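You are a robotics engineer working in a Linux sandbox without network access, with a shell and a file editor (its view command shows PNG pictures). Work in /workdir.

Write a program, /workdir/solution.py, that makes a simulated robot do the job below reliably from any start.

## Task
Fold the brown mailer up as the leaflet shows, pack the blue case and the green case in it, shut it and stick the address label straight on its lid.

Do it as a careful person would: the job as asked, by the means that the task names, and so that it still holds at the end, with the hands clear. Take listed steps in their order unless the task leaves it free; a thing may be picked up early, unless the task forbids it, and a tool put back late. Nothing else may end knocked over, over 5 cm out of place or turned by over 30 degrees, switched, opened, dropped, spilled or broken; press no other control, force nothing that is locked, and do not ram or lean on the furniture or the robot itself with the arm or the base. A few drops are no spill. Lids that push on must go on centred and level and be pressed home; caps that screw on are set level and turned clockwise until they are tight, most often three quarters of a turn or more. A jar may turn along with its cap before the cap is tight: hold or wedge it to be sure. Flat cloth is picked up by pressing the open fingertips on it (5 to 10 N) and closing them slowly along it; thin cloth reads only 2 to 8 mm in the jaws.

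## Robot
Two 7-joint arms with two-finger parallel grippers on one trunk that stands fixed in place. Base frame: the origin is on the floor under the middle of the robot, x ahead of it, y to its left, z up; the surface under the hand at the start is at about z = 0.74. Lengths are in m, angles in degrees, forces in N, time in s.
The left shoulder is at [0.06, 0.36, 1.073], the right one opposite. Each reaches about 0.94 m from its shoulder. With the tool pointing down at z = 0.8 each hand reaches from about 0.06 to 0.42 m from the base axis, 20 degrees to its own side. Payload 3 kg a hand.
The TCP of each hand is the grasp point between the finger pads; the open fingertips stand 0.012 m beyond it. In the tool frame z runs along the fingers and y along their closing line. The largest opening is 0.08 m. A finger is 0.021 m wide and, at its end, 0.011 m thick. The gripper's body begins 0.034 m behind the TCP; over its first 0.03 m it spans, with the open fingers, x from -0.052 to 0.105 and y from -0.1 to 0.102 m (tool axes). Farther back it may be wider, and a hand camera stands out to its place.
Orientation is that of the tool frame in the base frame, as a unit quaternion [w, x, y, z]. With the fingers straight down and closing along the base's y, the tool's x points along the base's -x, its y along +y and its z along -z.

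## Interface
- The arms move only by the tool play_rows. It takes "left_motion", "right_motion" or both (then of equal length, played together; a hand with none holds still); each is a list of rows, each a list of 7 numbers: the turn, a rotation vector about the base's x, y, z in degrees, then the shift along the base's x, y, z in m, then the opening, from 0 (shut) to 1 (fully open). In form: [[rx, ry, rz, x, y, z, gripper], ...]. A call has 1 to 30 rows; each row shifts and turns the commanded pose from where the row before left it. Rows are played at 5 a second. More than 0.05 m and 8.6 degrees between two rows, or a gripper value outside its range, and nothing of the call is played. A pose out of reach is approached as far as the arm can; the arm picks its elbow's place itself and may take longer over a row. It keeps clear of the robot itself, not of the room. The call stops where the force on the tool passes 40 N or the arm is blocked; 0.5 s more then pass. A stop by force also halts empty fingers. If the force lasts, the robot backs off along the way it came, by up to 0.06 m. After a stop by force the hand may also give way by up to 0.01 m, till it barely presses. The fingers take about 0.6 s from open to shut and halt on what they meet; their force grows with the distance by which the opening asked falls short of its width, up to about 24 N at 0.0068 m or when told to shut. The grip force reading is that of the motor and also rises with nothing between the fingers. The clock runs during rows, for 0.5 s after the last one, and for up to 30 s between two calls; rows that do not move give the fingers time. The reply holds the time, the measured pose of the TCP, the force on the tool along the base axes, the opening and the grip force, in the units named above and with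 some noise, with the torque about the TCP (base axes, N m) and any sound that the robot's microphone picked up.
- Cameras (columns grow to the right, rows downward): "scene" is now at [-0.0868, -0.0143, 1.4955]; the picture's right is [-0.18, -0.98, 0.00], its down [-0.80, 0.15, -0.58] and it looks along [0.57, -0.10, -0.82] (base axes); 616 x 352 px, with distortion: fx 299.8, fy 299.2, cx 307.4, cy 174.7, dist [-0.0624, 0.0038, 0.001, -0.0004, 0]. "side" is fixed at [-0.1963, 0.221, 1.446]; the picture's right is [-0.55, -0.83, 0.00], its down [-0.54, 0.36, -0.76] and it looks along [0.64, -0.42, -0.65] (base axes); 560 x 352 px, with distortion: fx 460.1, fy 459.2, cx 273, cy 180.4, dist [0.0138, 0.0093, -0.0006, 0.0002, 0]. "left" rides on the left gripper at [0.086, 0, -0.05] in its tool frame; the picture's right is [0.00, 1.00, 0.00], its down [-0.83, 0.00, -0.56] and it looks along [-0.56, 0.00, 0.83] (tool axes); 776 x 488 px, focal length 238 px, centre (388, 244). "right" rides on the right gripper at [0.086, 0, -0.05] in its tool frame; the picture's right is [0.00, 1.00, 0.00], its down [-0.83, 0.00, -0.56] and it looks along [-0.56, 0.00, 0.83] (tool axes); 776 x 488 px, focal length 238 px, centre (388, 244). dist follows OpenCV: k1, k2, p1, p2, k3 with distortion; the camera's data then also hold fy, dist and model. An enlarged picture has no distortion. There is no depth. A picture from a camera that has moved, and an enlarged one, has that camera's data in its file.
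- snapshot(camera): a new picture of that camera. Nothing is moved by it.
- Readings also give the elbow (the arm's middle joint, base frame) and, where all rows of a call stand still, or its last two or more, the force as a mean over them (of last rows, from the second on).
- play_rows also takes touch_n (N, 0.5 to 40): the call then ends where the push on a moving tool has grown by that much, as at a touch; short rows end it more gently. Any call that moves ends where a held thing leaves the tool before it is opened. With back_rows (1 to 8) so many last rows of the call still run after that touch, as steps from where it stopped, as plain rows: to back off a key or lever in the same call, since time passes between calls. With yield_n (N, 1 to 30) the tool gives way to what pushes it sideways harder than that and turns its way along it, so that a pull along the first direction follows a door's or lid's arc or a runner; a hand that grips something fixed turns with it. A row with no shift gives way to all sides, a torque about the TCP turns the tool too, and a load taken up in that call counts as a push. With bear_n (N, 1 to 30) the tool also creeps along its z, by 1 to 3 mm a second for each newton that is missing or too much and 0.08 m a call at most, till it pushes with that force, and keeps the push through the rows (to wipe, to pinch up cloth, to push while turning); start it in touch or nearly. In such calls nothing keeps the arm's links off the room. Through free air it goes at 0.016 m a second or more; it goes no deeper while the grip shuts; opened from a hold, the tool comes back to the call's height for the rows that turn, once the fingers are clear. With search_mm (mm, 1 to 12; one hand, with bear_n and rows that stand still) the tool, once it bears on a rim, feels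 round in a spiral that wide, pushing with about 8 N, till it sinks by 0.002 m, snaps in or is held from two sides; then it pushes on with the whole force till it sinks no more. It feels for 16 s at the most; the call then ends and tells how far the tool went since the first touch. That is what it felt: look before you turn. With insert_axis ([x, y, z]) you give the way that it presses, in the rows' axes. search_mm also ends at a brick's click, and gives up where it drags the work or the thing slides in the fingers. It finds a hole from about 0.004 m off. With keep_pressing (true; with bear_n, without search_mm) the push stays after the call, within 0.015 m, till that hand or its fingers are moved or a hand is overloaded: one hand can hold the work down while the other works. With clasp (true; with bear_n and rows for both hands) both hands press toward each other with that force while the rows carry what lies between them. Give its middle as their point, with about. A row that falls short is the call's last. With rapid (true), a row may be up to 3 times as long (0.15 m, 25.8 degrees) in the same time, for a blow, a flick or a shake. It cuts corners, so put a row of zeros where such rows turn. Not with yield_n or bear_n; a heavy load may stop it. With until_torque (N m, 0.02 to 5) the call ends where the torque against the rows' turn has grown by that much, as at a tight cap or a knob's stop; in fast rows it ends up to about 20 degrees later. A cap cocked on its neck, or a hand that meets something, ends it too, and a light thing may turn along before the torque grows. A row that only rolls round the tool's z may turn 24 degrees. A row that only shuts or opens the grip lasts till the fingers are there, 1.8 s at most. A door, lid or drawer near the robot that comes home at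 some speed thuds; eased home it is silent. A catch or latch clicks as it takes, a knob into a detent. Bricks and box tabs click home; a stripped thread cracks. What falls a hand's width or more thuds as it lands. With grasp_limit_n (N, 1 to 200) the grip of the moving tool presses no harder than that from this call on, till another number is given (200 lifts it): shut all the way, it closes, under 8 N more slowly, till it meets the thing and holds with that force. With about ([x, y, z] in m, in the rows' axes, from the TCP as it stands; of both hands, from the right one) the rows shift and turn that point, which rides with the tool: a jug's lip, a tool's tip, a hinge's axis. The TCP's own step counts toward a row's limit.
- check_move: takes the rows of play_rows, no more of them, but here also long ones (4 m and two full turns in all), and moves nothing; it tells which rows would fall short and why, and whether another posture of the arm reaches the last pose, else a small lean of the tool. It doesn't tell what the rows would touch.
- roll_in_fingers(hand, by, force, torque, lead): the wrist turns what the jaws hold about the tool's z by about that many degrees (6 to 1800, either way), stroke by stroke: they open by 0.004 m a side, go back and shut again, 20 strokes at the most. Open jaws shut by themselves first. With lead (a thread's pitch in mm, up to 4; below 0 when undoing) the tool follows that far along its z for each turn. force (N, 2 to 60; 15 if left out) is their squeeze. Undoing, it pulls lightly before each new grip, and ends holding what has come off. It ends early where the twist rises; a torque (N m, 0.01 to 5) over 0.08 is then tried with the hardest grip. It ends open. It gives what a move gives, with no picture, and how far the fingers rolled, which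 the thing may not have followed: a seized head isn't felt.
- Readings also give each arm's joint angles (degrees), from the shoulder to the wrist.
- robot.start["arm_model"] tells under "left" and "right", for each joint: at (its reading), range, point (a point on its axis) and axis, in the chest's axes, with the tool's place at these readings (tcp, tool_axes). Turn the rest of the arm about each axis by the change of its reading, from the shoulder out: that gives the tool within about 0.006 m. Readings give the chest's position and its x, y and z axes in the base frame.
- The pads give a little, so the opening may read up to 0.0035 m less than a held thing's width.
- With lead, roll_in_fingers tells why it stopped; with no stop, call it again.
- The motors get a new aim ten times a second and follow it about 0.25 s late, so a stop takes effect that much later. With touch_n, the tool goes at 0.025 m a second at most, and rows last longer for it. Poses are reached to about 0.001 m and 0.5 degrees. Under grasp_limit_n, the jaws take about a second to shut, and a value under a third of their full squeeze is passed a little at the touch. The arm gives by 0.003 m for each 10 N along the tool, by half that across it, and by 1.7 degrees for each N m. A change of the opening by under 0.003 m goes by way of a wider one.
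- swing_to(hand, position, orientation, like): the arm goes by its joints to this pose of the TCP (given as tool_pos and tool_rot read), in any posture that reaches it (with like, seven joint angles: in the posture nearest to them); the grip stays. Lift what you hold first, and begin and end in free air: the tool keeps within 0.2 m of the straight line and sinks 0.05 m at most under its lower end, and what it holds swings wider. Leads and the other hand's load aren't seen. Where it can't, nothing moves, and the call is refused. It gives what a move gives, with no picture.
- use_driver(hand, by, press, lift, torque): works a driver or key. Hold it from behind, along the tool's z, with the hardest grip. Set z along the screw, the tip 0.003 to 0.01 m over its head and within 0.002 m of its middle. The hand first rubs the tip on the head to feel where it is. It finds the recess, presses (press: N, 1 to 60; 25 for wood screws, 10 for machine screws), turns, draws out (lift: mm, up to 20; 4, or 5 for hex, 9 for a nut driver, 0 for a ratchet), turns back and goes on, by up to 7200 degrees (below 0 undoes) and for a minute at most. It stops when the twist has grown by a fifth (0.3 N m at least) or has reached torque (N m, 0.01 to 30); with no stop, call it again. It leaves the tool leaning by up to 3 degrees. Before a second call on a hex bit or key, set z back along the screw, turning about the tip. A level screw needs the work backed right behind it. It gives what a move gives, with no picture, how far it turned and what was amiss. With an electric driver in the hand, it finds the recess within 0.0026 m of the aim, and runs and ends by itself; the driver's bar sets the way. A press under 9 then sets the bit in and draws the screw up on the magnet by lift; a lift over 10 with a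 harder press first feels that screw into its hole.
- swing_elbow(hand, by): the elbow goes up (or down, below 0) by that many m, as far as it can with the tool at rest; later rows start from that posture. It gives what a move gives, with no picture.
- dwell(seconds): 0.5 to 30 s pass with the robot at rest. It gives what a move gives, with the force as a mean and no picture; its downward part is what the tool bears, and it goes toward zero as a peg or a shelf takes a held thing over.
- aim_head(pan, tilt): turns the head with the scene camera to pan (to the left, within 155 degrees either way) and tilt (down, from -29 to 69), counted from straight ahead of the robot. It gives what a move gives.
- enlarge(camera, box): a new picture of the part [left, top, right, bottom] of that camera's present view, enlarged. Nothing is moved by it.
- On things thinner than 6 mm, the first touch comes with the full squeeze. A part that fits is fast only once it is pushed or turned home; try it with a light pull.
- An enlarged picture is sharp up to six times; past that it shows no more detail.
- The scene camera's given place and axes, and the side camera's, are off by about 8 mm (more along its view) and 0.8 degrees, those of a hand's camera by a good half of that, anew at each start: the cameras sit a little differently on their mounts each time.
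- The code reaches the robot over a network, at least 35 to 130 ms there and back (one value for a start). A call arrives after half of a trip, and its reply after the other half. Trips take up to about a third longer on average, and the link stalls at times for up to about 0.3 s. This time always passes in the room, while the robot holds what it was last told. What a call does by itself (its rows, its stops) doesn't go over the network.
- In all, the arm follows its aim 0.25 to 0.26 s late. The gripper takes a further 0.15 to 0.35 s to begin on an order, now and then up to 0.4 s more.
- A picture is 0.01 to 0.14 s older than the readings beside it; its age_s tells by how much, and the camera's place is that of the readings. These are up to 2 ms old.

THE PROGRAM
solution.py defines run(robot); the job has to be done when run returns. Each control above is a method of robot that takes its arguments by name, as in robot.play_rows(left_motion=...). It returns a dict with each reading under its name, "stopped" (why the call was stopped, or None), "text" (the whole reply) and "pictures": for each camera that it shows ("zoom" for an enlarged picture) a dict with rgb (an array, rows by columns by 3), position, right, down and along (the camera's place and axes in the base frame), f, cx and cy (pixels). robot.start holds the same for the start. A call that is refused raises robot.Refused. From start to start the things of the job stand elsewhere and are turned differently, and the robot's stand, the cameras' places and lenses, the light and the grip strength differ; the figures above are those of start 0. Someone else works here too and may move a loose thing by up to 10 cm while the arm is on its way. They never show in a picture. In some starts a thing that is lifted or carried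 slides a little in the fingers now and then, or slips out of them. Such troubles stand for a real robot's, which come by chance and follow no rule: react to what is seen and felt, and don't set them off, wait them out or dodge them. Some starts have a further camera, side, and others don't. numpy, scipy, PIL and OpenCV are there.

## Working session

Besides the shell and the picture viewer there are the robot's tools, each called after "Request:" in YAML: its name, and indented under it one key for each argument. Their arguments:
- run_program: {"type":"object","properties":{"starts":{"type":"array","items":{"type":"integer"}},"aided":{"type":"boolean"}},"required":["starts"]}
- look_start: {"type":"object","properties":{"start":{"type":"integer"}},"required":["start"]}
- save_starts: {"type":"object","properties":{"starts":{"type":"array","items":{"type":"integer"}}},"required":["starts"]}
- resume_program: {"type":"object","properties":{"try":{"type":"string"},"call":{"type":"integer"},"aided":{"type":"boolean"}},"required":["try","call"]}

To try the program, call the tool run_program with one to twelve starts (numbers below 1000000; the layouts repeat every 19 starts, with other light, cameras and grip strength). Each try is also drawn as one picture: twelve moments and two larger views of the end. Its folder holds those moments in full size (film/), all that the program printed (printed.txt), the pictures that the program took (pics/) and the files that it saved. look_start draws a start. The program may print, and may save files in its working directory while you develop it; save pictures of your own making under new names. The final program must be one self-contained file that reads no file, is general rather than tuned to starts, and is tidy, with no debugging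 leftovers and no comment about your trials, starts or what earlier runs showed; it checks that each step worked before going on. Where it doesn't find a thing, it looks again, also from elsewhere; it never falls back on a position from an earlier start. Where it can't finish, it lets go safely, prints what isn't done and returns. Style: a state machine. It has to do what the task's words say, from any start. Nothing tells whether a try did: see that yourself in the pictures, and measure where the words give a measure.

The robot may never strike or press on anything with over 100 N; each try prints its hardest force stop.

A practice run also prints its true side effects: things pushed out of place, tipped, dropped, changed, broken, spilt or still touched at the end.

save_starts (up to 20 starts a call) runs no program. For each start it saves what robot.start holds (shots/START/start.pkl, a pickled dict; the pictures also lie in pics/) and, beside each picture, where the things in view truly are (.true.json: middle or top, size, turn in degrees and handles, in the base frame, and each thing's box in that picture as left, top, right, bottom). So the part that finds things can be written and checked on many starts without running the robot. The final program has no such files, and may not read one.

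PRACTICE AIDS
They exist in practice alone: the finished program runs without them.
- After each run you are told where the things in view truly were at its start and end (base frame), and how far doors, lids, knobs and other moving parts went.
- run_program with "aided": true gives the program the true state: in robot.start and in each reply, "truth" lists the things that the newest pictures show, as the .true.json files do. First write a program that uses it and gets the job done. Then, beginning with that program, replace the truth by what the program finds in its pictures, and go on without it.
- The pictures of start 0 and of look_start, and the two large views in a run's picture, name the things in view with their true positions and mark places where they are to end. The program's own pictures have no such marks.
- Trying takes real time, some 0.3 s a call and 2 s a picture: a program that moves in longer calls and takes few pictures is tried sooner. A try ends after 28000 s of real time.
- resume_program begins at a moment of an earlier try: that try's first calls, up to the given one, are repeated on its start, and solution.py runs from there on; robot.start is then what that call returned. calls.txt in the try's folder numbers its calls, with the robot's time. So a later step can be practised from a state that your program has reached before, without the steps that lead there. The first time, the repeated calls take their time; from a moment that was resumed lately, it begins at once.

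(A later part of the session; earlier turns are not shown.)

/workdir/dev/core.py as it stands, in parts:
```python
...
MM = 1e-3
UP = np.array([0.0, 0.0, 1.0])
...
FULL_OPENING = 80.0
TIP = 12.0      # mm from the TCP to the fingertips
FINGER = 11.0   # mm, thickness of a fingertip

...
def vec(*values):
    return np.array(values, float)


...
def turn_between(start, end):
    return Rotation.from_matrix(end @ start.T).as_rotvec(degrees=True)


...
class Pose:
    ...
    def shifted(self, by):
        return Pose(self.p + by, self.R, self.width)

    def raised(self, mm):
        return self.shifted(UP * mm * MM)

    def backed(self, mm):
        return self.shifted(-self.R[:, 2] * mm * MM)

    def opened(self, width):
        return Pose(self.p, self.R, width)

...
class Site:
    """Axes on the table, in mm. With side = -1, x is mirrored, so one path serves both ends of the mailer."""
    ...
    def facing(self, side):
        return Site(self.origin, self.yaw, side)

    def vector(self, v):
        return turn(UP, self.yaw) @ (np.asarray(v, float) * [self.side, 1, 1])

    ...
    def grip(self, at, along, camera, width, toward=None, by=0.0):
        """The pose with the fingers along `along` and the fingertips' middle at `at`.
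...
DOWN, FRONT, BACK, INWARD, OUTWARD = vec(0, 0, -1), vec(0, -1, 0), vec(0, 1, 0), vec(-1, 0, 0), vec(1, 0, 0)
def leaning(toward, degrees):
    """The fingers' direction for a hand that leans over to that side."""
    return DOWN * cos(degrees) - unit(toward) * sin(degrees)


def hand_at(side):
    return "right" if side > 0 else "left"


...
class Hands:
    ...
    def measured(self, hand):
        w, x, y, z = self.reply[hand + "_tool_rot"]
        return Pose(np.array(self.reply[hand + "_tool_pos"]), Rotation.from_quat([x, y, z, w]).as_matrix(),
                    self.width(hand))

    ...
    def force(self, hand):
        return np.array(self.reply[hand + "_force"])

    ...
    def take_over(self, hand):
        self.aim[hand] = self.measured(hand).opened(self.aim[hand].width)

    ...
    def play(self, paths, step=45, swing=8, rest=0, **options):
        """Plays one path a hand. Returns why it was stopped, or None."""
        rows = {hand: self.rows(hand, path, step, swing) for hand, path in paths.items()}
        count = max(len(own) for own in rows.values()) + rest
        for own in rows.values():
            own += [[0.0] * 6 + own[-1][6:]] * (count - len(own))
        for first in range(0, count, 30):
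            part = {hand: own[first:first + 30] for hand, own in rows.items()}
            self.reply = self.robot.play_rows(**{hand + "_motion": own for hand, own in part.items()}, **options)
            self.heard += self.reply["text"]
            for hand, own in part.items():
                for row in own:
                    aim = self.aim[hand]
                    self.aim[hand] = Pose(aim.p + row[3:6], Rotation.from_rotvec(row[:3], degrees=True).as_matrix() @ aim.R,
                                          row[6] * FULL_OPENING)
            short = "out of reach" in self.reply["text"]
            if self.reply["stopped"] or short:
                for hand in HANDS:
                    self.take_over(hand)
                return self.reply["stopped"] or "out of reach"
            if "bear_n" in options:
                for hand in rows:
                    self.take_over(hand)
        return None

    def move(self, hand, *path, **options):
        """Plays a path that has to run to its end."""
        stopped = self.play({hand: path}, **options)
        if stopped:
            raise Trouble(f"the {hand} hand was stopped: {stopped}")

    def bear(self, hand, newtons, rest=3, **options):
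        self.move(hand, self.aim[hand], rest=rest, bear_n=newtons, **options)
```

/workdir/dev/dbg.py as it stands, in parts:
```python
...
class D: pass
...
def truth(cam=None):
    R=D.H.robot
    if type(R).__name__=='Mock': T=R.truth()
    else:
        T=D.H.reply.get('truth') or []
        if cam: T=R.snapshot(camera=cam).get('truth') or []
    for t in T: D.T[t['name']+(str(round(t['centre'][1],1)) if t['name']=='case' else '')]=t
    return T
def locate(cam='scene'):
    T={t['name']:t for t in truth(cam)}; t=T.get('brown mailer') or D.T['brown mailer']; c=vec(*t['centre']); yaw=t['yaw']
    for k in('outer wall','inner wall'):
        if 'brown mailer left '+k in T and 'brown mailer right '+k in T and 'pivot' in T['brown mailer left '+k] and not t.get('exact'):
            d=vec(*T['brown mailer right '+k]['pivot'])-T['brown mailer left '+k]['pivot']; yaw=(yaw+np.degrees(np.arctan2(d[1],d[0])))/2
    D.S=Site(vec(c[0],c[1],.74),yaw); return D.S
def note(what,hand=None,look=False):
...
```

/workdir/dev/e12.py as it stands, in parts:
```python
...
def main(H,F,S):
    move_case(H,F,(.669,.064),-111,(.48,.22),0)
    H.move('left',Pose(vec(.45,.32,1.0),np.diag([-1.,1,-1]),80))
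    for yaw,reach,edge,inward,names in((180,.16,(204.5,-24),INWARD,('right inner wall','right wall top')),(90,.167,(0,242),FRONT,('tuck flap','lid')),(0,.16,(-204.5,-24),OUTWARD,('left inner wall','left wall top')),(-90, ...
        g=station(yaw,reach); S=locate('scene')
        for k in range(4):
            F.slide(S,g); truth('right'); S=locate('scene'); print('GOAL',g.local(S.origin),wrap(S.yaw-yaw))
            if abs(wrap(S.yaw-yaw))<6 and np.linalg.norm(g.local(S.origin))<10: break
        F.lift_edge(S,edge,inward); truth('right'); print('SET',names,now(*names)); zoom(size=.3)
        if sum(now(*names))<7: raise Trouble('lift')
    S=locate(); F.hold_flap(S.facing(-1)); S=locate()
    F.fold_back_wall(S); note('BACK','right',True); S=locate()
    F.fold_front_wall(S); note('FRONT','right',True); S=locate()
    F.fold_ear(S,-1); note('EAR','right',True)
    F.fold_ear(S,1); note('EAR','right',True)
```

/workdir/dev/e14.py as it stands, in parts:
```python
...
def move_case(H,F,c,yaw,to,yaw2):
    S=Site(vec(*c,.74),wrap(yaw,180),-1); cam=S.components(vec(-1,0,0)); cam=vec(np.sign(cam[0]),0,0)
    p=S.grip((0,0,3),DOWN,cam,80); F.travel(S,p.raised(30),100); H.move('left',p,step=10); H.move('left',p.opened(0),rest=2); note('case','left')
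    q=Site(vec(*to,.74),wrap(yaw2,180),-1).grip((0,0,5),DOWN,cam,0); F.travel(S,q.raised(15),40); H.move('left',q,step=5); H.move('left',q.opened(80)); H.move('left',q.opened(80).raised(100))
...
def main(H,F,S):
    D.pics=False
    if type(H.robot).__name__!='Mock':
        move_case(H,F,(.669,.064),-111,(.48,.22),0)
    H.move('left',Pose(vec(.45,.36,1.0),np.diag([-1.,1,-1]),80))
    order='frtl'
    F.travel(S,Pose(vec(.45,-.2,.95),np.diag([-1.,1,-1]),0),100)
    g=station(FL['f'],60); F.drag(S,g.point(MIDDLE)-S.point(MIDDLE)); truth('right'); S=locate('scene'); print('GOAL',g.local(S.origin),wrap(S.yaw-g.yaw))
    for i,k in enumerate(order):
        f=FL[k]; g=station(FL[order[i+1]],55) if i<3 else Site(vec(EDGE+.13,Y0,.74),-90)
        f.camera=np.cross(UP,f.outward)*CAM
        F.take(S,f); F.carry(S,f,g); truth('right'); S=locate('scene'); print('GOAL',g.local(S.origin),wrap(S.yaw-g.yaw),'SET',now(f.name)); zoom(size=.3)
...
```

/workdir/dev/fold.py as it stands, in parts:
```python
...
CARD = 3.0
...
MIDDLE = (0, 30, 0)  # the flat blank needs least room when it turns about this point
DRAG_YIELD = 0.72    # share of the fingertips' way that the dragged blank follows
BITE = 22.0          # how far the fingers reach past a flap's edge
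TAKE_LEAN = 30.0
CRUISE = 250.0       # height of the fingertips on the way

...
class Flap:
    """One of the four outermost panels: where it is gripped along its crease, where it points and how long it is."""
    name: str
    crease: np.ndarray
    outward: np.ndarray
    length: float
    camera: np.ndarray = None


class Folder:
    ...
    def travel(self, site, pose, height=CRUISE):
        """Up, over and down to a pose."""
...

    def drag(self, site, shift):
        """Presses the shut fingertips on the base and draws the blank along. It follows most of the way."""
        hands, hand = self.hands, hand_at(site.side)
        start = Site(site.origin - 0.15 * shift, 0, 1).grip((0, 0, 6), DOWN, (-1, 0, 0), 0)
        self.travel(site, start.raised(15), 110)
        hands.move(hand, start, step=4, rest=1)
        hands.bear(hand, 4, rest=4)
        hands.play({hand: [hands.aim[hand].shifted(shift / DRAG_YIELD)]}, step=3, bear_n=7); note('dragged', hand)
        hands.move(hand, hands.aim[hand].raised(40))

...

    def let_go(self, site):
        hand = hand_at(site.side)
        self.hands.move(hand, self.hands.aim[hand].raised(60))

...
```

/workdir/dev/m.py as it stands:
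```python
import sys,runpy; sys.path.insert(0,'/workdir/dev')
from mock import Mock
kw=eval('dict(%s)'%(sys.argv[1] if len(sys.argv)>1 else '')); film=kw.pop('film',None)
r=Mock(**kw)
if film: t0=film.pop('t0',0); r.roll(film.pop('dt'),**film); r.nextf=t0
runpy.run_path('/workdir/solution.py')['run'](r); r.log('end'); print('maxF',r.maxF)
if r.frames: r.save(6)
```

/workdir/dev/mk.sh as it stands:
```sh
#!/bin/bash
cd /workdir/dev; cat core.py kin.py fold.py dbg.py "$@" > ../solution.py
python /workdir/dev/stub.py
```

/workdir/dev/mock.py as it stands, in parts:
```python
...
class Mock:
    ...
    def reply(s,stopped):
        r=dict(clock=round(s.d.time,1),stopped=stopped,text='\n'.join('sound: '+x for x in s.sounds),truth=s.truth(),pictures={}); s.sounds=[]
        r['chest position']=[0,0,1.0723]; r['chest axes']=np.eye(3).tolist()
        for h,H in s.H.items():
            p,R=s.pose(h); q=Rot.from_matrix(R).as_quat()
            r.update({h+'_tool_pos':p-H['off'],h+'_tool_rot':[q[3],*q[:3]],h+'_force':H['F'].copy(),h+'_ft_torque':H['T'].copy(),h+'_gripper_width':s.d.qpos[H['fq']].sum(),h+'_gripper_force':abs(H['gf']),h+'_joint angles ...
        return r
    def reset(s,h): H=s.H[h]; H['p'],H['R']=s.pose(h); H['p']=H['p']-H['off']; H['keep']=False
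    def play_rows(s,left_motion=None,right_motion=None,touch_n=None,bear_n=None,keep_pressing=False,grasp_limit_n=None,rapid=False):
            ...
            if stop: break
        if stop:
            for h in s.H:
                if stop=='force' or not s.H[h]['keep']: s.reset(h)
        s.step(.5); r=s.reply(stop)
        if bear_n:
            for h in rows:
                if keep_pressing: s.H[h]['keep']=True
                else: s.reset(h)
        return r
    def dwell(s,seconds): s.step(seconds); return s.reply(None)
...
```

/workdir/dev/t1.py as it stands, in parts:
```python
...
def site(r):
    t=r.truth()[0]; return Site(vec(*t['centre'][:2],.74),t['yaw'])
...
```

Request:
run_program:
  starts: [8]
  aided: true

```text
start 8: the program ran to its end; ended at 9 s after 5 calls; force stops 0; side effects: none; picture: runs/030_start8/film.png
truly, at the start (base frame, m): brown mailer middle [0.528, -0.121, 0.741], turned -104.0 degrees; case middle [0.734, 0.2, 0.748], turned 80.0 degrees; brown mailer inside top [0.532, -0.122, 0.743], turned -104.0 degrees; case middle [0.669, 0.064, 0.748], turned -111.0 degrees; address label middle [0.65, -0.473, 0.815], turned -63.0 degrees; brown mailer left inner wall middle [0.571, 0.051, 0.741], turned to -0.0 degrees (shut 90.0, open 0.0); guide pin middle [0.54, 0.315, 0.792], turned -90.0 degrees; brown mailer left wall top middle [0.563, 0.02, 0.741], turned to -0.0 degrees (shut 90.0, open 0.0); small black plate middle [0.655, 0.325, 0.76], turned -90.0 degrees; guide pin middle [0.49, 0.315, 0.792], turned -90.0 degrees; brown mailer left outer wall middle [0.555, -0.011, 0.741], turned to -0.0 degrees (shut 90.0, open 0.0); brown mailer left back ear middle [0.623, -0.042, 0.741], turned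 to 0.0 degrees (shut 90.0, open 0.0); pin block middle [0.515, 0.315, 0.752], turned -90.0 degrees; brown mailer right inner wall middle [0.486, -0.292, 0.741], turned to -0.0 degrees (shut 90.0, open 0.0); brown mailer right wall top middle [0.494, -0.261, 0.741], turned to -0.0 degrees (shut 90.0, open 0.0); brown mailer right back ear middle [0.575, -0.235, 0.741], turned to 0.0 degrees (shut 90.0, open 0.0)
truly, at the end (base frame, m): brown mailer middle [0.528, -0.121, 0.742], turned -104.0 degrees; case middle [0.734, 0.2, 0.748], turned 80.0 degrees; brown mailer inside top [0.532, -0.122, 0.743], turned -104.0 degrees; case middle [0.654, 0.078, 0.75], turned -116.0 degrees; address label middle [0.65, -0.473, 0.815], turned -63.0 degrees; brown mailer left inner wall middle [0.57, 0.05, 0.742], turned to -0.0 degrees (shut 90.0, open 0.0); brown mailer left wall top middle [0.562, 0.02, 0.742], turned to -0.0 degrees (shut 90.0, open 0.0); brown mailer left outer wall middle [0.555, -0.012, 0.742], turned to 0.0 degrees (shut 90.0, open 0.0); guide pin middle [0.54, 0.315, 0.792], turned -90.0 degrees; brown mailer left front ear middle [0.481, -0.007, 0.742], turned to -0.0 degrees (shut 90.0, open 0.0); pin block middle [0.515, 0.315, 0.752], turned -90.0 degrees; guide pin middle [0.49, 0.315, 0.792], turned -90.0 degrees; brown mailer left back ear middle [0.622, -0.042, 0.742], turned to 0.0 degrees (shut 90.0, open 0.0); small black plate middle [0.655, 0.325, 0.76], turned -90.0 degrees; ribbed rest middle [0.655, 0.365, 0.748], turned -90.0 degrees; brown mailer left lid wing middle [0.693, -0.066, 0.742], turned to 0.0 degrees (shut 90.0, open 0.0)
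truly, parts that move: brown mailer left inner wall turns from 90 (shut) to 0 (open) degrees: -0 at the start, -0 to -0 on the way, -0 at the end; brown mailer left wall top turns from 90 (shut) to 0 (open) degrees: -0 at the start, -0 to -0 on the way, -0 at the end; brown mailer left outer wall turns from 90 (shut) to 0 (open) degrees: -0 at the start, -0 to -0 on the way, -0 at the end; brown mailer left back ear turns from 90 (shut) to 0 (open) degrees: 0 at the start, 0 to 0 on the way, 0 at the end; brown mailer right inner wall turns from 90 (shut) to 0 (open) degrees: -0 at the start, -0 to -0 on the way, -0 at the end; brown mailer right wall top turns from 90 (shut) to 0 (open) degrees: -0 at the start, -0 to -0 on the way, -0 at the end; brown mailer right back ear turns from 90 (shut) to 0 (open) degrees: 0 at the start, 0 to 0 on the way, 0 at the end; brown mailer left lid wing turns from 90 (shut) to 0 (open) degrees: 0 at the start, 0 to 0 on the way, 0 at the end
travel   t=3 l p[-212.7   91.7   47.1] e[ 0.8 -0.5  2.1] F[ 0.4  0.2 -0.1] T[-2.9 -0.7 -1. ] w79.9 q[29 45 -3 96  4 40 92] elbow[ 31.  23. 124.] 
case     t=7 l p[-213.1   91.7   16. ] e[ 0.4 -0.5  1. ] F[ 0.2  0.6 -0.3] T[ 1.5  2.4 -2. ] w50.8 
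TROUBLE the left hand was stopped: stopped in row 7 (left hand): the held thing left the tool; the commanded pose is now the measured one ["left joints allow a turn about the tool's z of: [310.0, -100.0]", 'stopped in row 7 (left hand): the held thing left the tool; the commanded pose is now the measured one']
trouble  t=9 l p[-266.6  -16.    53.9] e[0. 0. 0.] F[ 0.2 -1.   0.1] T[ 6.5 -5.6  1. ] w0.0 ['stopped in row 7 (left hand): the held thing left the tool; the commanded pose is now the measured one']
trouble  t=9 r p[180.9  53.6 324.3] e[0. 0. 0.] F[ 0.4 -0.9  0.2] T[ 5.3 -4.9 -2. ] w80.0 
        [([0.528, -0.121, 0.742], -104.0, 0)]
```

```bash
cd /workdir/dev; python - <<'E'
s=open('e14.py').read()
s=s.replace("        move_case(H,F,(.669,.064),-111,(.48,.22),0)\n","""        for k in range(4):
            c=min([t for t in truth('scene')+truth('left') if t['name']=='case'],key=lambda t:t['centre'][1])
            try: move_case(H,F,c['centre'][:2],c['yaw'],(.48,.22),0); break
            except Trouble as e: print('slip',e); H.move('left',H.aim['left'].raised(100).opened(80))
""")
open('e14.py','w').write(s)
E
./mk.sh e14.py
```

```text
stub ok 56 []
```

Request:
run_program:
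  starts: [8]
  aided: true

```text
start 8: the program ran to its end; ended at 99 s after 61 calls; force stops 1, the hardest at 42 N; side effects: none; picture: runs/031_start8/film.png
truly, at the start (base frame, m): brown mailer middle [0.528, -0.121, 0.741], turned -104.0 degrees; case middle [0.734, 0.2, 0.748], turned 80.0 degrees; brown mailer inside top [0.532, -0.122, 0.743], turned -104.0 degrees; case middle [0.669, 0.064, 0.748], turned -111.0 degrees; address label middle [0.65, -0.473, 0.815], turned -63.0 degrees; brown mailer left inner wall middle [0.571, 0.051, 0.741], turned to -0.0 degrees (shut 90.0, open 0.0); guide pin middle [0.54, 0.315, 0.792], turned -90.0 degrees; brown mailer left wall top middle [0.563, 0.02, 0.741], turned to -0.0 degrees (shut 90.0, open 0.0); small black plate middle [0.655, 0.325, 0.76], turned -90.0 degrees; guide pin middle [0.49, 0.315, 0.792], turned -90.0 degrees; brown mailer left outer wall middle [0.555, -0.011, 0.741], turned to -0.0 degrees (shut 90.0, open 0.0); brown mailer left back ear middle [0.623, -0.042, 0.741], turned to 0.0 degrees (shut 90.0, open 0.0); pin block middle [0.515, 0.315, 0.752], turned -90.0 degrees; brown mailer right inner wall middle [0.486, -0.292, 0.741], turned to -0.0 degrees (shut 90.0, open 0.0); brown mailer right wall top middle [0.494, -0.261, 0.741], turned to -0.0 degrees (shut 90.0, open 0.0); brown mailer right back ear middle [0.575, -0.235, 0.741], turned to 0.0 degrees (shut 90.0, open 0.0)
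truly, at the end (base frame, m): brown mailer middle [0.462, -0.038, 0.742], turned -107.0 degrees; case middle [0.734, 0.2, 0.748], turned 80.0 degrees; brown mailer inside top [0.466, -0.04, 0.743], turned -107.0 degrees; case middle [0.481, 0.22, 0.748], turned 180.0 degrees; address label middle [0.65, -0.473, 0.815], turned -63.0 degrees; brown mailer tuck flap middle [0.669, -0.103, 0.742], turned to 0.0 degrees (shut 90.0, open 0.0); brown mailer lid middle [0.603, -0.083, 0.742], turned to 0.1 degrees (shut 90.0, open 0.0); brown mailer left lid wing middle [0.63, 0.006, 0.742], turned to 0.3 degrees (shut 90.0, open 0.0); brown mailer right lid wing middle [0.574, -0.171, 0.742], turned to 0.0 degrees (shut 90.0, open 0.0); brown mailer back wall middle [0.533, -0.061, 0.742], turned to -0.1 degrees (shut 90.0, open 0.0); brown mailer left back ear middle [0.561, 0.035, 0.742], turned to 0.2 degrees (shut 90.0, open 0.0); brown mailer right back ear middle [0.502, -0.155, 0.742], turned to 0.1 degrees (shut 90.0, open 0.0); guide pin middle [0.49, 0.315, 0.792], turned -94.0 degrees; guide pin middle [0.54, 0.315, 0.792], turned -90.0 degrees; brown mailer left outer wall middle [0.496, 0.069, 0.742], turned to 0.2 degrees (shut 90.0, open 0.0); pin block middle [0.515, 0.315, 0.752], turned -90.0 degrees
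truly, parts that move: brown mailer left inner wall turns from 90 (shut) to 0 (open) degrees: -0 at the start, -0 to -0 on the way, -0 at the end; brown mailer left wall top turns from 90 (shut) to 0 (open) degrees: -0 at the start, -0 to -0 on the way, -0 at the end; brown mailer left outer wall turns from 90 (shut) to 0 (open) degrees: -0 at the start, -0 to -0 on the way, 0 at the end; brown mailer left back ear turns from 90 (shut) to 0 (open) degrees: 0 at the start, 0 to 0 on the way, 0 at the end; brown mailer right inner wall turns from 90 (shut) to 0 (open) degrees: -0 at the start, -0 to -0 on the way, -0 at the end; brown mailer right wall top turns from 90 (shut) to 0 (open) degrees: -0 at the start, -0 to -0 on the way, -0 at the end; brown mailer right back ear turns from 90 (shut) to 0 (open) degrees: 0 at the start, 0 to 0 on the way, 0 at the end; brown mailer left lid wing turns from 90 (shut) to 0 (open) degrees: 0 at the start, 0 to 0 on the way, 0 at the end
0.8 -66.9   7.7] e[ 0.8  1.  -1.1] F[-0.8  0.5  0.2] T[1.  0.3 0. ] w64.1 
        [([0.439, -0.054, 0.742], -106.0, 0)]
cocked   t=46 r p[ 29.7 -82.1  18.4] e[-0.3  0.2 -1.5] F[-0.6 -0.9  0.1] T[-1.  -0.3  2. ] w24.5 
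        [([0.451, -0.058, 0.742], -106.0, 0)]
taken    t=51 r p[ 29.4 -68.9  44.6] e[-0.6 -1.8 -1.1] F[-0.3 -0.2  0.3] T[-0.5  5.1 -2. ] w0.0 
        [([0.452, -0.058, 0.742], -106.0, 0)]
carried  t=55 r p[-88.2  50.   48.4] e[-0.9 -0.6 -3.5] F[ 0.2 -0.4  0.6] T[ 2.1 -3.5 -3. ] w0.0 
        [([0.452, -0.058, 0.742], -106.0, 0)]
loose    t=57 r p[-108.5   43.4   43.5] e[-0.  -0.8 -2.4] F[-0.3  0.3  0.6] T[ 3.5  2.1 -2. ] w50.2 
        [([0.452, -0.058, 0.742], -106.0, 0)]
GOAL [87.5 18.   0. ] 74.0 SET [0.0]
travel   t=66 r p[208.  -20.8  51. ] e[-0.8  1.2 -1.1] F[-0.7 -0.6  0.1] T[ 4.4 -0.8 -3. ] w64.5 q[ -16   27    2  160  -77  -30 -102] elbow[ 27. -41. 132.] 
hooked   t=69 r p[165.7 -21.4   6.4] e[-3.1  0.6 -2.4] F[ 1.1 -0.4 -0.2] T[ 0.  0. -3.] w64.5 
        [([0.454, -0.054, 0.741], -106.0, 0)]
cocked   t=73 r p[180.9 -21.6  17.7] e[-2.5  0.4 -1.7] F[0.1 0.  0. ] T[1.  0.3 1. ] w24.0 
       row=2 [([0.46, -0.044, 0.742], -107.0, 0)]
taken    t=78 r p[166.6 -22.3  43.5] e[-2.1 -0.3 -1. ] F[-0.4 -0.  -0.8] T[-1.4  4.8  5. ] w0.0 
        [([0.462, -0.038, 0.742], -107.0, 0)]
carried  t=86 r p[-181.9  101.1   47.3] e[-2.  -0.3 -3.1] F[-0.4  0.6 -1. ] T[ 1.2 -0.7  2. ] w0.0 
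        [([0.462, -0.038, 0.742], -107.0, 0)]
loose    t=88 r p[-203.    96.2   42.8] e[-1.7  1.  -1.7] F[-0.6  0.3  0.1] T[1.9 0.6 1. ] w50.4 
        [([0.462, -0.038, 0.742], -107.0, 0)]
GOAL [ 32. 115.   0.] 163.0 SET [0.8]
travel   t=96 r p[ -3.3 244.8  51.6] e[-3.3 -1.5 -0.5] F[-0.1  0.8  0.5] T[-1.2  3.8 -4. ] w64.3 q[ 30  66 -24  56  36  89 111] elbow[ 35. -23. 113.] 
TROUBLE the right hand was stopped: stopped in row 3 (right hand): the force on the tool passed its limit at 42 N (the readings are from after the stop); the commanded pose is now the measured one ["right joints allow a turn about the tool's z of: [10.0, -340.0]", 'stops so far: 1, the hardest at 42 N', 'stopped in row 3 (right hand): the force on the tool passed its limit at 42 N (the readings are from after the stop); the commanded pose is now the measured one']
trouble  t=98 l p[-376.  -127.1  260.4] e[0. 0. 0.] F[-0.4  1.   0.6] T[-5.1 -0.5 -1. ] w80.0 
trouble  t=98 r p[ -2.9 232.9  29.4] e[0. 0. 0.] F[-1.1 -1.2  0. ] T[ 4.9 -5.8  3. ] w63.9 
        [([0.462, -0.038, 0.742], -107.0, 0)]
```

```bash
cd /workdir/dev; cat > e15.py <<'E'
def main(H,F,S):
    R=H.robot
    first=True
    for h in ('right','left'):
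      for cam in (1,-1):
        for x in (.13,.2,.3):
            out=[]
            for y in (-.25,-.1,.05):
              for lean in (30,45,60):
                p=Site(vec(x,y,.74),0).grip((0,0,-10),leaning((-1,0,0),lean),(0,cam,0),60); a=H.aim[h]
                r=R.check_move(**{h+'_motion':[[*map(float,turn_between(a.R,p.R)),*map(float,p.p+[0,0,.1]-a.p),1],[0,0,0,0,0,-.1,1]]})
                t=r['text']
                if first: print(t); first=False
                out.append('%.2f/%d:%s'%(y,lean,t[:0]+('ok' if 'short' not in t or 'no row' in t else 'X')))
                D.all.append((h,cam,x,y,lean,t))
            print(h,cam,x,' '.join(out))
    import json; json.dump(D.all,open('cm.json','w'))
D.all=[]
E
./mk.sh e15.py; rm -f cm.json
```

```text
stub ok 0 []
```

Request:
run_program:
  starts: [4]
  aided: true

```text
start 4: the program ran to its end; ended at 8 s after 109 calls; force stops 0; side effects: none; picture: runs/032_start4/film.png
truly, at the start (base frame, m): brown mailer middle [0.342, -0.054, 0.741], turned -113.0 degrees; case middle [0.504, 0.095, 0.748], turned 81.0 degrees; brown mailer inside top [0.346, -0.055, 0.743], turned -113.0 degrees; case middle [0.417, 0.22, 0.748], turned -35.0 degrees; address label middle [0.513, -0.339, 0.815], turned -90.0 degrees; label feeder middle [0.563, -0.339, 0.777], turned -90.0 degrees; leaflet middle [0.777, -0.147, 0.873], turned -93.0 degrees; brown mailer right lid wing middle [0.442, -0.196, 0.741], turned to 0.0 degrees (shut 90.0, open 0.0); brown mailer tuck flap middle [0.542, -0.137, 0.741], turned to -0.0 degrees (shut 90.0, open 0.0); brown mailer left inner wall middle [0.41, 0.109, 0.741], turned to -0.0 degrees (shut 90.0, open 0.0); brown mailer left wall top middle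 [0.398, 0.08, 0.741], turned to -0.0 degrees (shut 90.0, open 0.0); brown mailer left back ear middle [0.448, 0.01, 0.741], turned to 0.0 degrees (shut 90.0, open 0.0); brown mailer left lid wing middle [0.514, -0.025, 0.741], turned to 0.0 degrees (shut 90.0, open 0.0); brown mailer left outer wall middle [0.386, 0.05, 0.741], turned to -0.0 degrees (shut 90.0, open 0.0); brown mailer lid middle [0.478, -0.111, 0.741], turned to -0.0 degrees (shut 90.0, open 0.0); brown mailer right back ear middle [0.371, -0.174, 0.741], turned to 0.0 degrees (shut 90.0, open 0.0)
truly, at the end (base frame, m): brown mailer middle [0.342, -0.054, 0.741], turned -113.0 degrees; case middle [0.504, 0.095, 0.748], turned 81.0 degrees; brown mailer inside top [0.346, -0.055, 0.743], turned -113.0 degrees; case middle [0.417, 0.22, 0.748], turned -35.0 degrees; address label middle [0.513, -0.339, 0.815], turned -90.0 degrees; label feeder middle [0.563, -0.339, 0.777], turned -90.0 degrees; leaflet middle [0.777, -0.147, 0.873], turned -93.0 degrees; brown mailer right lid wing middle [0.442, -0.196, 0.741], turned to 0.0 degrees (shut 90.0, open 0.0); brown mailer tuck flap middle [0.542, -0.137, 0.741], turned to -0.0 degrees (shut 90.0, open 0.0); brown mailer left inner wall middle [0.41, 0.109, 0.741], turned to -0.0 degrees (shut 90.0, open 0.0); brown mailer left wall top middle [0.398, 0.08, 0.741], turned to -0.0 degrees (shut 90.0, open 0.0); brown mailer left back ear middle [0.448, 0.01, 0.741], turned to 0.0 degrees (shut 90.0, open 0.0); brown mailer left lid wing middle [0.514, -0.025, 0.741], turned to 0.0 degrees (shut 90.0, open 0.0); brown mailer left outer wall middle [0.386, 0.05, 0.741], turned to -0.0 degrees (shut 90.0, open 0.0); brown mailer lid middle [0.478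, -0.111, 0.741], turned to -0.0 degrees (shut 90.0, open 0.0); brown mailer right back ear middle [0.371, -0.174, 0.741], turned to 0.0 degrees (shut 90.0, open 0.0)
truly, parts that move: brown mailer right lid wing turns from 90 (shut) to 0 (open) degrees: 0 at the start, 0 to 0 on the way, 0 at the end; brown mailer tuck flap turns from 90 (shut) to 0 (open) degrees: -0 at the start, -0 to -0 on the way, -0 at the end; brown mailer left inner wall turns from 90 (shut) to 0 (open) degrees: -0 at the start, -0 to -0 on the way, -0 at the end; brown mailer left wall top turns from 90 (shut) to 0 (open) degrees: -0 at the start, -0 to -0 on the way, -0 at the end; brown mailer left back ear turns from 90 (shut) to 0 (open) degrees: 0 at the start, 0 to 0 on the way, 0 at the end; brown mailer left lid wing turns from 90 (shut) to 0 (open) degrees: 0 at the start, 0 to 0 on the way, 0 at the end; brown mailer left outer wall turns from 90 (shut) to 0 (open) degrees: -0 at the start, -0 to -0 on the way, -0 at the end; brown mailer lid turns from 90 (shut) to 0 (open) degrees: -0 at the start, -0 to -0 on the way, -0 at the end
right hand would fall short: row 1, 2 (row 1: joint 4 at its end (1 is at the shoulder); short by 0.257 m and 50.0 degrees; no clear posture reaches the last pose from here)
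right 1 0.13 -0.25/30:X -0.25/45:X -0.25/60:X -0.10/30:X -0.10/45:X -0.10/60:X 0.05/30:X 0.05/45:X 0.05/60:X
right 1 0.2 -0.25/30:X -0.25/45:X -0.25/60:X -0.10/30:X -0.10/45:X -0.10/60:X 0.05/30:X 0.05/45:X 0.05/60:X
right 1 0.3 -0.25/30:X -0.25/45:X -0.25/60:X -0.10/30:ok -0.10/45:X -0.10/60:X 0.05/30:X 0.05/45:X 0.05/60:X
right -1 0.13 -0.25/30:X -0.25/45:X -0.25/60:X -0.10/30:X -0.10/45:X -0.10/60:X 0.05/30:X 0.05/45:X 0.05/60:X
right -1 0.2 -0.25/30:X -0.25/45:X -0.25/60:X -0.10/30:X -0.10/45:X -0.10/60:X 0.05/30:X 0.05/45:X 0.05/60:X
right -1 0.3 -0.25/30:ok -0.25/45:X -0.25/60:X -0.10/30:ok -0.10/45:X -0.10/60:X 0.05/30:ok 0.05/45:X 0.05/60:X
left 1 0.13 -0.25/30:X -0.25/45:X -0.25/60:X -0.10/30:X -0.10/45:X -0.10/60:X 0.05/30:X 0.05/45:X 0.05/60:X
left 1 0.2 -0.25/30:X -0.25/45:X -0.25/60:X -0.10/30:X -0.10/45:X -0.10/60:X 0.05/30:X 0.05/45:X 0.05/60:X
left 1 0.3 -0.25/30:ok -0.25/45:X -0.25/60:X -0.10/30:ok -0.10/45:X -0.10/60:X 0.05/30:ok 0.05/45:X 0.05/60:X
left -1 0.13 -0.25/30:X -0.25/45:X -0.25/60:X -0.10/30:X -0.10/45:X -0.10/60:X 0.05/30:X 0.05/45:X 0.05/60:X
left -1 0.2 -0.25/30:X -0.25/45:X -0.25/60:X -0.10/30:X -0.10/45:X -0.10/60:X 0.05/30:X 0.05/45:X 0.05/60:X
left -1 0.3 -0.25/30:X -0.25/45:X -0.25/60:X -0.10/30:X -0.10/45:X -0.10/60:X 0.05/30:ok 0.05/45:X 0.05/60:X
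```

```bash
cd /workdir; python - <<'E'
import json,re,ast
for h,cam,x,y,l,t in json.load(open('runs/032_start4/cm.json')):
    if l<60 and cam==-1: print(h[0],cam,x,y,l,re.sub(r'.*would fall short: |\(1 is at the shoulder\)','',t)[:170])
m=ast.literal_eval(open('runs/002_start4/printed.txt').read().split('\n')[1])['right']; print(m)
E
```

```text
r -1 0.13 -0.25 30 row 1, 2 (row 1: the arm would meet the robot's body; short by 0.256 m and 50.0 degrees; no clear posture reaches the last pose from here)
r -1 0.13 -0.25 45 row 1, 2 (row 1: the arm would meet the robot's body; short by 0.273 m and 55.0 degrees; no clear posture reaches the last pose from here)
r -1 0.13 -0.1 30 row 1, 2 (row 1: joint 2, 4 at its end ; short by 0.204 m and 36.0 degrees; no clear posture reaches the last pose from here)
r -1 0.13 -0.1 45 row 1, 2 (row 1: joint 2, 4 at its end ; short by 0.23 m and 43.0 degrees; no clear posture reaches the last pose from here)
r -1 0.13 0.05 30 row 2 (row 2: the arm would meet the robot's body; short by 0.038 m and 0.0 degrees; no clear posture reaches the last pose from here)
r -1 0.13 0.05 45 row 2 (row 2: the arm would meet the robot's body; short by 0.05 m and 0.0 degrees; no clear posture reaches the last pose from here)
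r -1 0.2 -0.25 30 row 1, 2 (row 1: joint 4 at its end ; short by 0.181 m and 40.0 degrees; no clear posture reaches the last pose from here)
r -1 0.2 -0.25 45 row 1, 2 (row 1: the arm would meet the robot's body; short by 0.21 m and 49.0 degrees; no clear posture reaches the last pose from here)
r -1 0.2 -0.1 30 row 2 (row 2: the arm would meet the robot's body; short by 0.038 m and 0.0 degrees; no clear posture reaches the last pose from here)
r -1 0.2 -0.1 45 row 2 (row 2: the arm would meet the robot's body; short by 0.05 m and 0.0 degrees; no clear posture reaches the last pose from here)
r -1 0.2 0.05 30 row 2 (row 2: the arm would meet the robot's body; short by 0.038 m and 0.0 degrees; no clear posture reaches the last pose from here)
r -1 0.2 0.05 45 row 2 (row 2: the arm would meet the robot's body; short by 0.05 m and 0.0 degrees; no clear posture reaches the last pose from here)
r -1 0.3 -0.25 30 every row is in reach
r -1 0.3 -0.25 45 row 1, 2 (row 1: the arm would meet the robot's body; short by 0.044 m and 13.0 degrees; no clear posture reaches the last pose from here; it does with the tool turned by
r -1 0.3 -0.1 30 every row is in reach
r -1 0.3 -0.1 45 row 2 (row 2: the arm would meet the robot's body; short by 0.029 m and 0.0 degrees; no clear posture reaches the last pose from here; it does with the tool turned by [0.
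r -1 0.3 0.05 30 every row is in reach
r -1 0.3 0.05 45 row 2 (row 2: the arm would meet the robot's body; short by 0.029 m and 0.0 degrees; no clear posture reaches the last pose from here; it does with the tool turned by [-1
l -1 0.13 -0.25 30 row 1, 2 (row 1: the arm would meet the robot's body; short by 0.14 m and 22.0 degrees; no clear posture reaches the last pose from here)
l -1 0.13 -0.25 45 row 1, 2 (row 1: the arm would meet the robot's body; short by 0.165 m and 28.0 degrees; no clear posture reaches the last pose from here)
l -1 0.13 -0.1 30 row 1, 2 (row 1: the arm would meet the robot's body; short by 0.089 m and 17.0 degrees; no clear posture reaches the last pose from here)
l -1 0.13 -0.1 45 row 1, 2 (row 1: the arm would meet the robot's body; short by 0.107 m and 20.0 degrees; no clear posture reaches the last pose from here)
l -1 0.13 0.05 30 row 1, 2 (row 1: joint 7 at its end ; short by 0.047 m and 10.0 degrees; no clear posture reaches the last pose from here)
l -1 0.13 0.05 45 row 1, 2 (row 1: joint 2, 7 at its end ; short by 0.069 m and 15.0 degrees; no clear posture reaches the last pose from here)
l -1 0.2 -0.25 30 row 1, 2 (row 1: the arm would meet the robot's body; short by 0.114 m and 20.0 degrees; no clear posture reaches the last pose from here)
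l -1 0.2 -0.25 45 row 1, 2 (row 1: the arm would meet the robot's body; short by 0.15 m and 27.0 degrees; no clear posture reaches the last pose from here)
l -1 0.2 -0.1 30 row 1, 2 (row 1: the arm would meet the robot's body; short by 0.055 m and 12.0 degrees; no clear posture reaches the last pose from here)
l -1 0.2 -0.1 45 row 1, 2 (row 1: the arm would meet the robot's body; short by 0.077 m and 16.0 degrees; no clear posture reaches the last pose from here)
l -1 0.2 0.05 30 row 1, 2 (row 1: joint 7 at its end ; short by 0.012 m and 3.0 degrees; no clear posture reaches the last pose from here)
l -1 0.2 0.05 45 row 1, 2 (row 1: joint 7 at its end ; short by 0.038 m and 9.0 degrees; no clear posture reaches the last pose from here)
l -1 0.3 -0.25 30 row 1, 2 (row 1: the arm would meet the robot's body; short by 0.064 m and 12.0 degrees; another posture of the arm reaches the last pose)
l -1 0.3 -0.25 45 row 1, 2 (row 1: the arm would meet the robot's body; short by 0.094 m and 18.0 degrees; no clear posture reaches the last pose from here; it does with the tool turned by
l -1 0.3 -0.1 30 row 1, 2 (row 1: the arm would meet the robot's body; short by 0.024 m and 6.0 degrees; another posture of the arm reaches the last pose)
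l -1 0.3 -0.1 45 row 1, 2 (row 1: the arm would meet the robot's body; short by 0.055 m and 13.0 degrees; no clear posture reaches the last pose from here; it does with the tool turned by
l -1 0.3 0.05 30 every row is in reach
l -1 0.3 0.05 45 row 2 (row 2: the arm would meet the robot's body; short by 0.024 m and 0.0 degrees; no clear posture reaches the last pose from here; it does with the tool turned by [0.
{'at': [3.0, -0.87, 0.99, 130.07, 0.02, 50.8, 3.96], 'range': [[-164.0, 164.0], [-99.0, 99.0], [-164.0, 164.0], [6.0, 174.0], [-164.0, 164.0], [-33.0, 179.0], [-209.0, 119.0]], 'point': [[0.06, -0.36, 0.0], [0.06, -0.36, 0.0], [0.0552, -0.3603, 0.316], [0.1375, -0.3545, 0.3172], [0.4864, -0.3302, 0.1385], [0.4864, -0.3302, 0.1385], [0.5742, -0.3241, 0.0315]], 'axis': [[0.0, 0.0, 1.0], [-0.0524, 0.9986, 0.0], [-0.0152, -0.0008, 0.9999], [-0.0696, 0.9976, -0.0003], [0.7731, 0.0538, -0.632], [-0.0694, 0.9976, 0.0], [0.0001, 0.0, -1.0]], 'slides': [False, False, False, False, False, False, False], 'tcp': [0.5742, -0.3241, -0.0685], 'tool_axes': [[-1.0, -0.0003, -0.0001], [-0.0003, 1.0, 0.0], [0.0001, 0.0, -1.0]]}
```

```bash
cd /workdir
cd dev; python - <<'E'
s=open('core.py').read()
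s=s.replace('''                for hand in rows:
                    self.take_over(hand)
''','''                for hand in rows:
                    aim = self.aim[hand]
                    crept = (self.measured(hand).p - aim.p + GIVE * MM * -self.force(hand)) @ aim.R[:, 2]
                    self.aim[hand] = aim.shifted(aim.R[:, 2] * crept)
''').replace("FINGER = 11.0","GIVE = 0.3      # mm by which the arm gives for each newton along the tool\nFINGER = 11.0")
open('core.py','w').write(s)
s=open('mock.py').read()
s=s.replace("                else: s.reset(h)\n","")
open('mock.py','w').write(s)
s=open('fold.py').read()
a=s.index('    def drag('); b=s.index('    def let_go(')
s=s[:a]+'''    def land(self, hand, pose):
        """Comes down to just over a pose and feels for the surface."""
        hands = self.hands
        hands.move(hand, pose.raised(3), step=4, rest=2)
        hands.bear(hand, 4, rest=5)

    def hold(self, site, at, camera):
        """Pins the blank down with two fingertips."""
        hand = hand_at(site.side)
        pose = site.grip((*at, CARD), DOWN, camera, 52)
        self.travel(site, pose.raised(18), 110)
        self.land(hand, pose)
        self.hands.bear(hand, 12, rest=2)
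        self.hands.bear(hand, 24, rest=4, keep_pressing=True); note('hold', hand)

    def raise_flap(self, site, flap, camera, S=6, lean=2.8):
        """Sets one pad against the edge of a flat flap, draws it up by friction and pinches it upright."""
        hands, hand = self.hands, hand_at(site.side)
        outward = site.vector(flap.outward)
        pose = site.grip(flap.crease + flap.outward * (flap.length + 4) + UP * 0.5, leaning(flap.outward, lean), camera, FULL_OPENING,
                         flap.outward, FULL_OPENING / 2)
        self.travel(site, pose.raised(18), 90)
        self.land(hand, pose); note('land', hand)
        hands.move(hand, hands.aim[hand].opened(0), rest=1, grasp_limit_n=S); note('shut', hand, 'now')
        start = hands.aim[hand]
        hands.move(hand, start.raised(5), step=1.25); note('5', hand, 'now')
        hands.move(hand, start.raised(14).shifted(-outward * 2 * MM), step=1.5); note('14', hand, 'now')
        hands.move(hand, start.raised(26).shifted(-outward * 7 * MM), step=3); note('26', hand, 'now')
        end = site.grip(flap.crease + UP * (flap.length - BITE), DOWN, camera, 0)
        hands.move(hand, end, step=3, rest=3); note('end', hand, 'now')
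        hands.move(hand, end, rest=3, grasp_limit_n=200); note('pinch', hand, 'now')

    def drop_flap(self, site, flap):
        hands, hand = self.hands, hand_at(site.side)
        pose, outward = hands.aim[hand], site.vector(flap.outward)
        hands.move(hand, *[pose.opened(width).shifted(outward * (width / 2 - 2) * MM) for width in (8, 16, 24, 32, 40, 50)], rest=1)
        hands.move(hand, hands.aim[hand].backed(40), step=15); note('loose', hand, 'now')

'''+s[b:]
s=s.replace("DRAG_YIELD = 0.72    # share of the fingertips' way that the dragged blank follows\n","").replace("TAKE_LEAN = 30.0\n","").replace("    camera: np.ndarray = None\n","")
open('fold.py','w').write(s)
E
cat > e16.py <<'E'
FL=dict(f=Flap('front wall',vec(30,-45.6,0),FRONT,58),s=Flap('inner wall',vec(146,-24,0),OUTWARD,58.5),t=Flap('tuck flap',vec(0,191.2,0),BACK,50.8))
def main(H,F,S):
    D.pics=False
    F.hold(S.facing(-1),(180,0),OUTWARD); print(H.reply['text'][-300:])
    for k,cam in (('s',FRONT),('f',OUTWARD),('t',OUTWARD)):
        S=locate('scene'); F.raise_flap(S,FL[k],cam); F.drop_flap(S,FL[k])
    F.let_go(S.facing(-1)); S=locate('scene')
    F.travel(S.facing(-1),S.facing(-1).grip((250,0,150),DOWN,OUTWARD,80),150)
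    F.hold(S,(60,0),OUTWARD); S=locate('scene').facing(-1)
    F.raise_flap(S,FL['s'],FRONT); F.drop_flap(S,FL['s'])
E
./mk.sh e16.py; cd ..; time python dev/m.py "c=(.528,-.121),yaw=-104,edge=.39" | cut -c1-170
```

```text
stub ok 56 []

shut       t=18  | at 28.2 -119.9 z0.1 yaw-14.1 tilt0  | Lfin-liw:3 Rfin-table:3 Rpad-riw:5
5          t=19 row=4 rwt=-2 riw=-2 | at 28.3 -118.8 z0.0 yaw-14.1 tilt0  | Rfin-table:1 Rfin-rwt:0 Rpad-riw:6 Lfin-liw:4
14         t=21 row=13 rwt=-7 riw=-6 | at 28.6 -117.3 z0.0 yaw-14.2 tilt0  | Rfin-rwt:1 Rpad-riw:9 Lfin-liw:4
26         t=22 row=26 rwt=-15(-7) riw=-11 | at 28.8 -116.5 z0.1 yaw-14.2 tilt0  | Rfin-rwt:2 Rpad-riw:11 Lfin-liw:4
end        t=25 row=41 rwt=-26(-15) riw=-13 | at 29.5 -113.5 z0.1 yaw-14.3 tilt0  | Rfin-rwt:8 Rpad-riw:16 Lfin-liw:5
pinch      t=26 row=43 rwt=-43(-26) riw=3 | at 29.8 -112.1 z0.1 yaw-14.3 tilt0  | Rfin-rwt:8 Rpad-riw:30 Lfin-liw:5 Rfin-riw:6
loose      t=29 row=18(43) rwt=-19 riw=-4(3) | at 29.8 -112.5 z0.1 yaw-14.3 tilt0  | Rfin-rwt:2 Rfin-riw:8 Rpad-riw:31 Lfin-liw:4
shut       t=38 row=18 rwt=-19 riw=-4 | at 37.3 -114.1 z0.1 yaw-12.1 tilt0  | Lfin-liw:4 Rfin-table:4 Rpad-fw:8 Rfin-fw:4
5          t=39 fw=5 row=18 rwt=-19 riw=-4 | at 46.7 -114.7 z0.2 yaw-9.4 tilt0  | Rpad-fw:8 Rfin-fw:2 Lfin-liw:3
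14         t=41 fw=13 row=18 rwt=-19 riw=-4 | at 58.2 -115.0 z0.1 yaw-6.0 tilt0  | Rpad-fw:9 Lfin-liw:5 Rfin-fw:3
26         t=42 fw=4(15) row=18 rwt=-19 riw=-4 | at 58.4 -115.2 z0.1 yaw-5.8 tilt0  | Rpad-fw:8 Rfin-fw:3 Lfin-liw:6
end        t=45 fw=4 row=18 rwt=-19 riw=-4 | at 58.2 -115.4 z0.1 yaw-5.8 tilt0  | Lfin-liw:4
pinch      t=46 fw=4 row=18 rwt=-19 riw=-4 | at 58.2 -115.5 z0.1 yaw-5.7 tilt0  | Lfin-liw:3
loose      t=49 fw=4 row=18 rwt=-19 riw=-4 | at 58.1 -115.5 z0.1 yaw-5.7 tilt0  | Lfin-liw:4
shut       t=56 fw=4 row=18 rwt=-19 riw=-4 | at 54.1 -114.6 z0.1 yaw-6.7 tilt0  | Lfin-liw:4 Rfin-table:4 Rpad-tuck:10 Rfin-lid:1
5          t=58 fw=4 tuck=5 row=18 rwt=-19 riw=-4 | at 50.2 -113.5 z0.1 yaw-7.6 tilt0  | Rfin-lid:1 Rpad-tuck:11 Lfin-liw:4 Rfin-table:2
14         t=60 fw=4 tuck=15 row=18 rwt=-19 riw=-4 | at 45.9 -112.2 z0.2 yaw-8.8 tilt0  | Rpad-tuck:11 Lfin-liw:3
26         t=61 fw=4 tuck=12(31) row=18 rwt=-19 riw=-4 | at 43.8 -111.7 z0.1 yaw-9.3 tilt0  | Rpad-tuck:12 Lfin-liw:3
end        t=63 fw=4 tuck=12 row=18 rwt=-19 riw=-4 | at 44.2 -111.9 z0.0 yaw-9.3 tilt0  | Lfin-liw:3
pinch      t=64 fw=4 tuck=12 row=18 rwt=-19 riw=-4 | at 44.3 -112.1 z0.0 yaw-9.3 tilt0  | Lfin-liw:3
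loose      t=67 fw=4 tuck=12 row=18 rwt=-19 riw=-4 | at 44.4 -112.2 z0.0 yaw-9.3 tilt0  | Lfin-liw:3
shut       t=86 fw=4 tuck=12 row=18 rwt=-19 riw=-4 | at 44.4 -112.2 z0.1 yaw-9.3 tilt0  | Lfin-liw:3 Rfin-base:3
5          t=88 fw=4 tuck=12 row=18 rwt=-19 riw=-4 | at 44.4 -112.2 z0.1 yaw-9.3 tilt0  | Rfin-base:3
14         t=90 fw=4 tuck=12 row=18 rwt=-19 riw=-4 | at 44.4 -112.2 z0.1 yaw-9.3 tilt0  | Rfin-base:3
26         t=91 fw=4 tuck=12 row=18 rwt=-19 riw=-4 | at 44.4 -112.2 z0.1 yaw-9.3 tilt0  | Rfin-base:3
end        t=93 fw=4 tuck=12 row=18 rwt=-19 riw=-4 | at 44.4 -112.2 z0.1 yaw-9.3 tilt0  | Rfin-base:3
pinch      t=95 fw=4 tuck=12 row=18 rwt=-19 riw=-4 | at 44.4 -112.2 z0.1 yaw-9.3 tilt0  | Rfin-base:3
loose      t=98 fw=4 tuck=12 row=18 rwt=-19 riw=-4 | at 44.4 -112.2 z0.1 yaw-9.3 tilt0  | Rfin-base:3
end        t=98 fw=4 tuck=12 row=18 rwt=-19 riw=-4 | at 44.4 -112.2 z0.1 yaw-9.3 tilt0  | 
maxF 26.131971297377238
real	0m58.390s
user	0m58.213s
sys	0m0.220s
```

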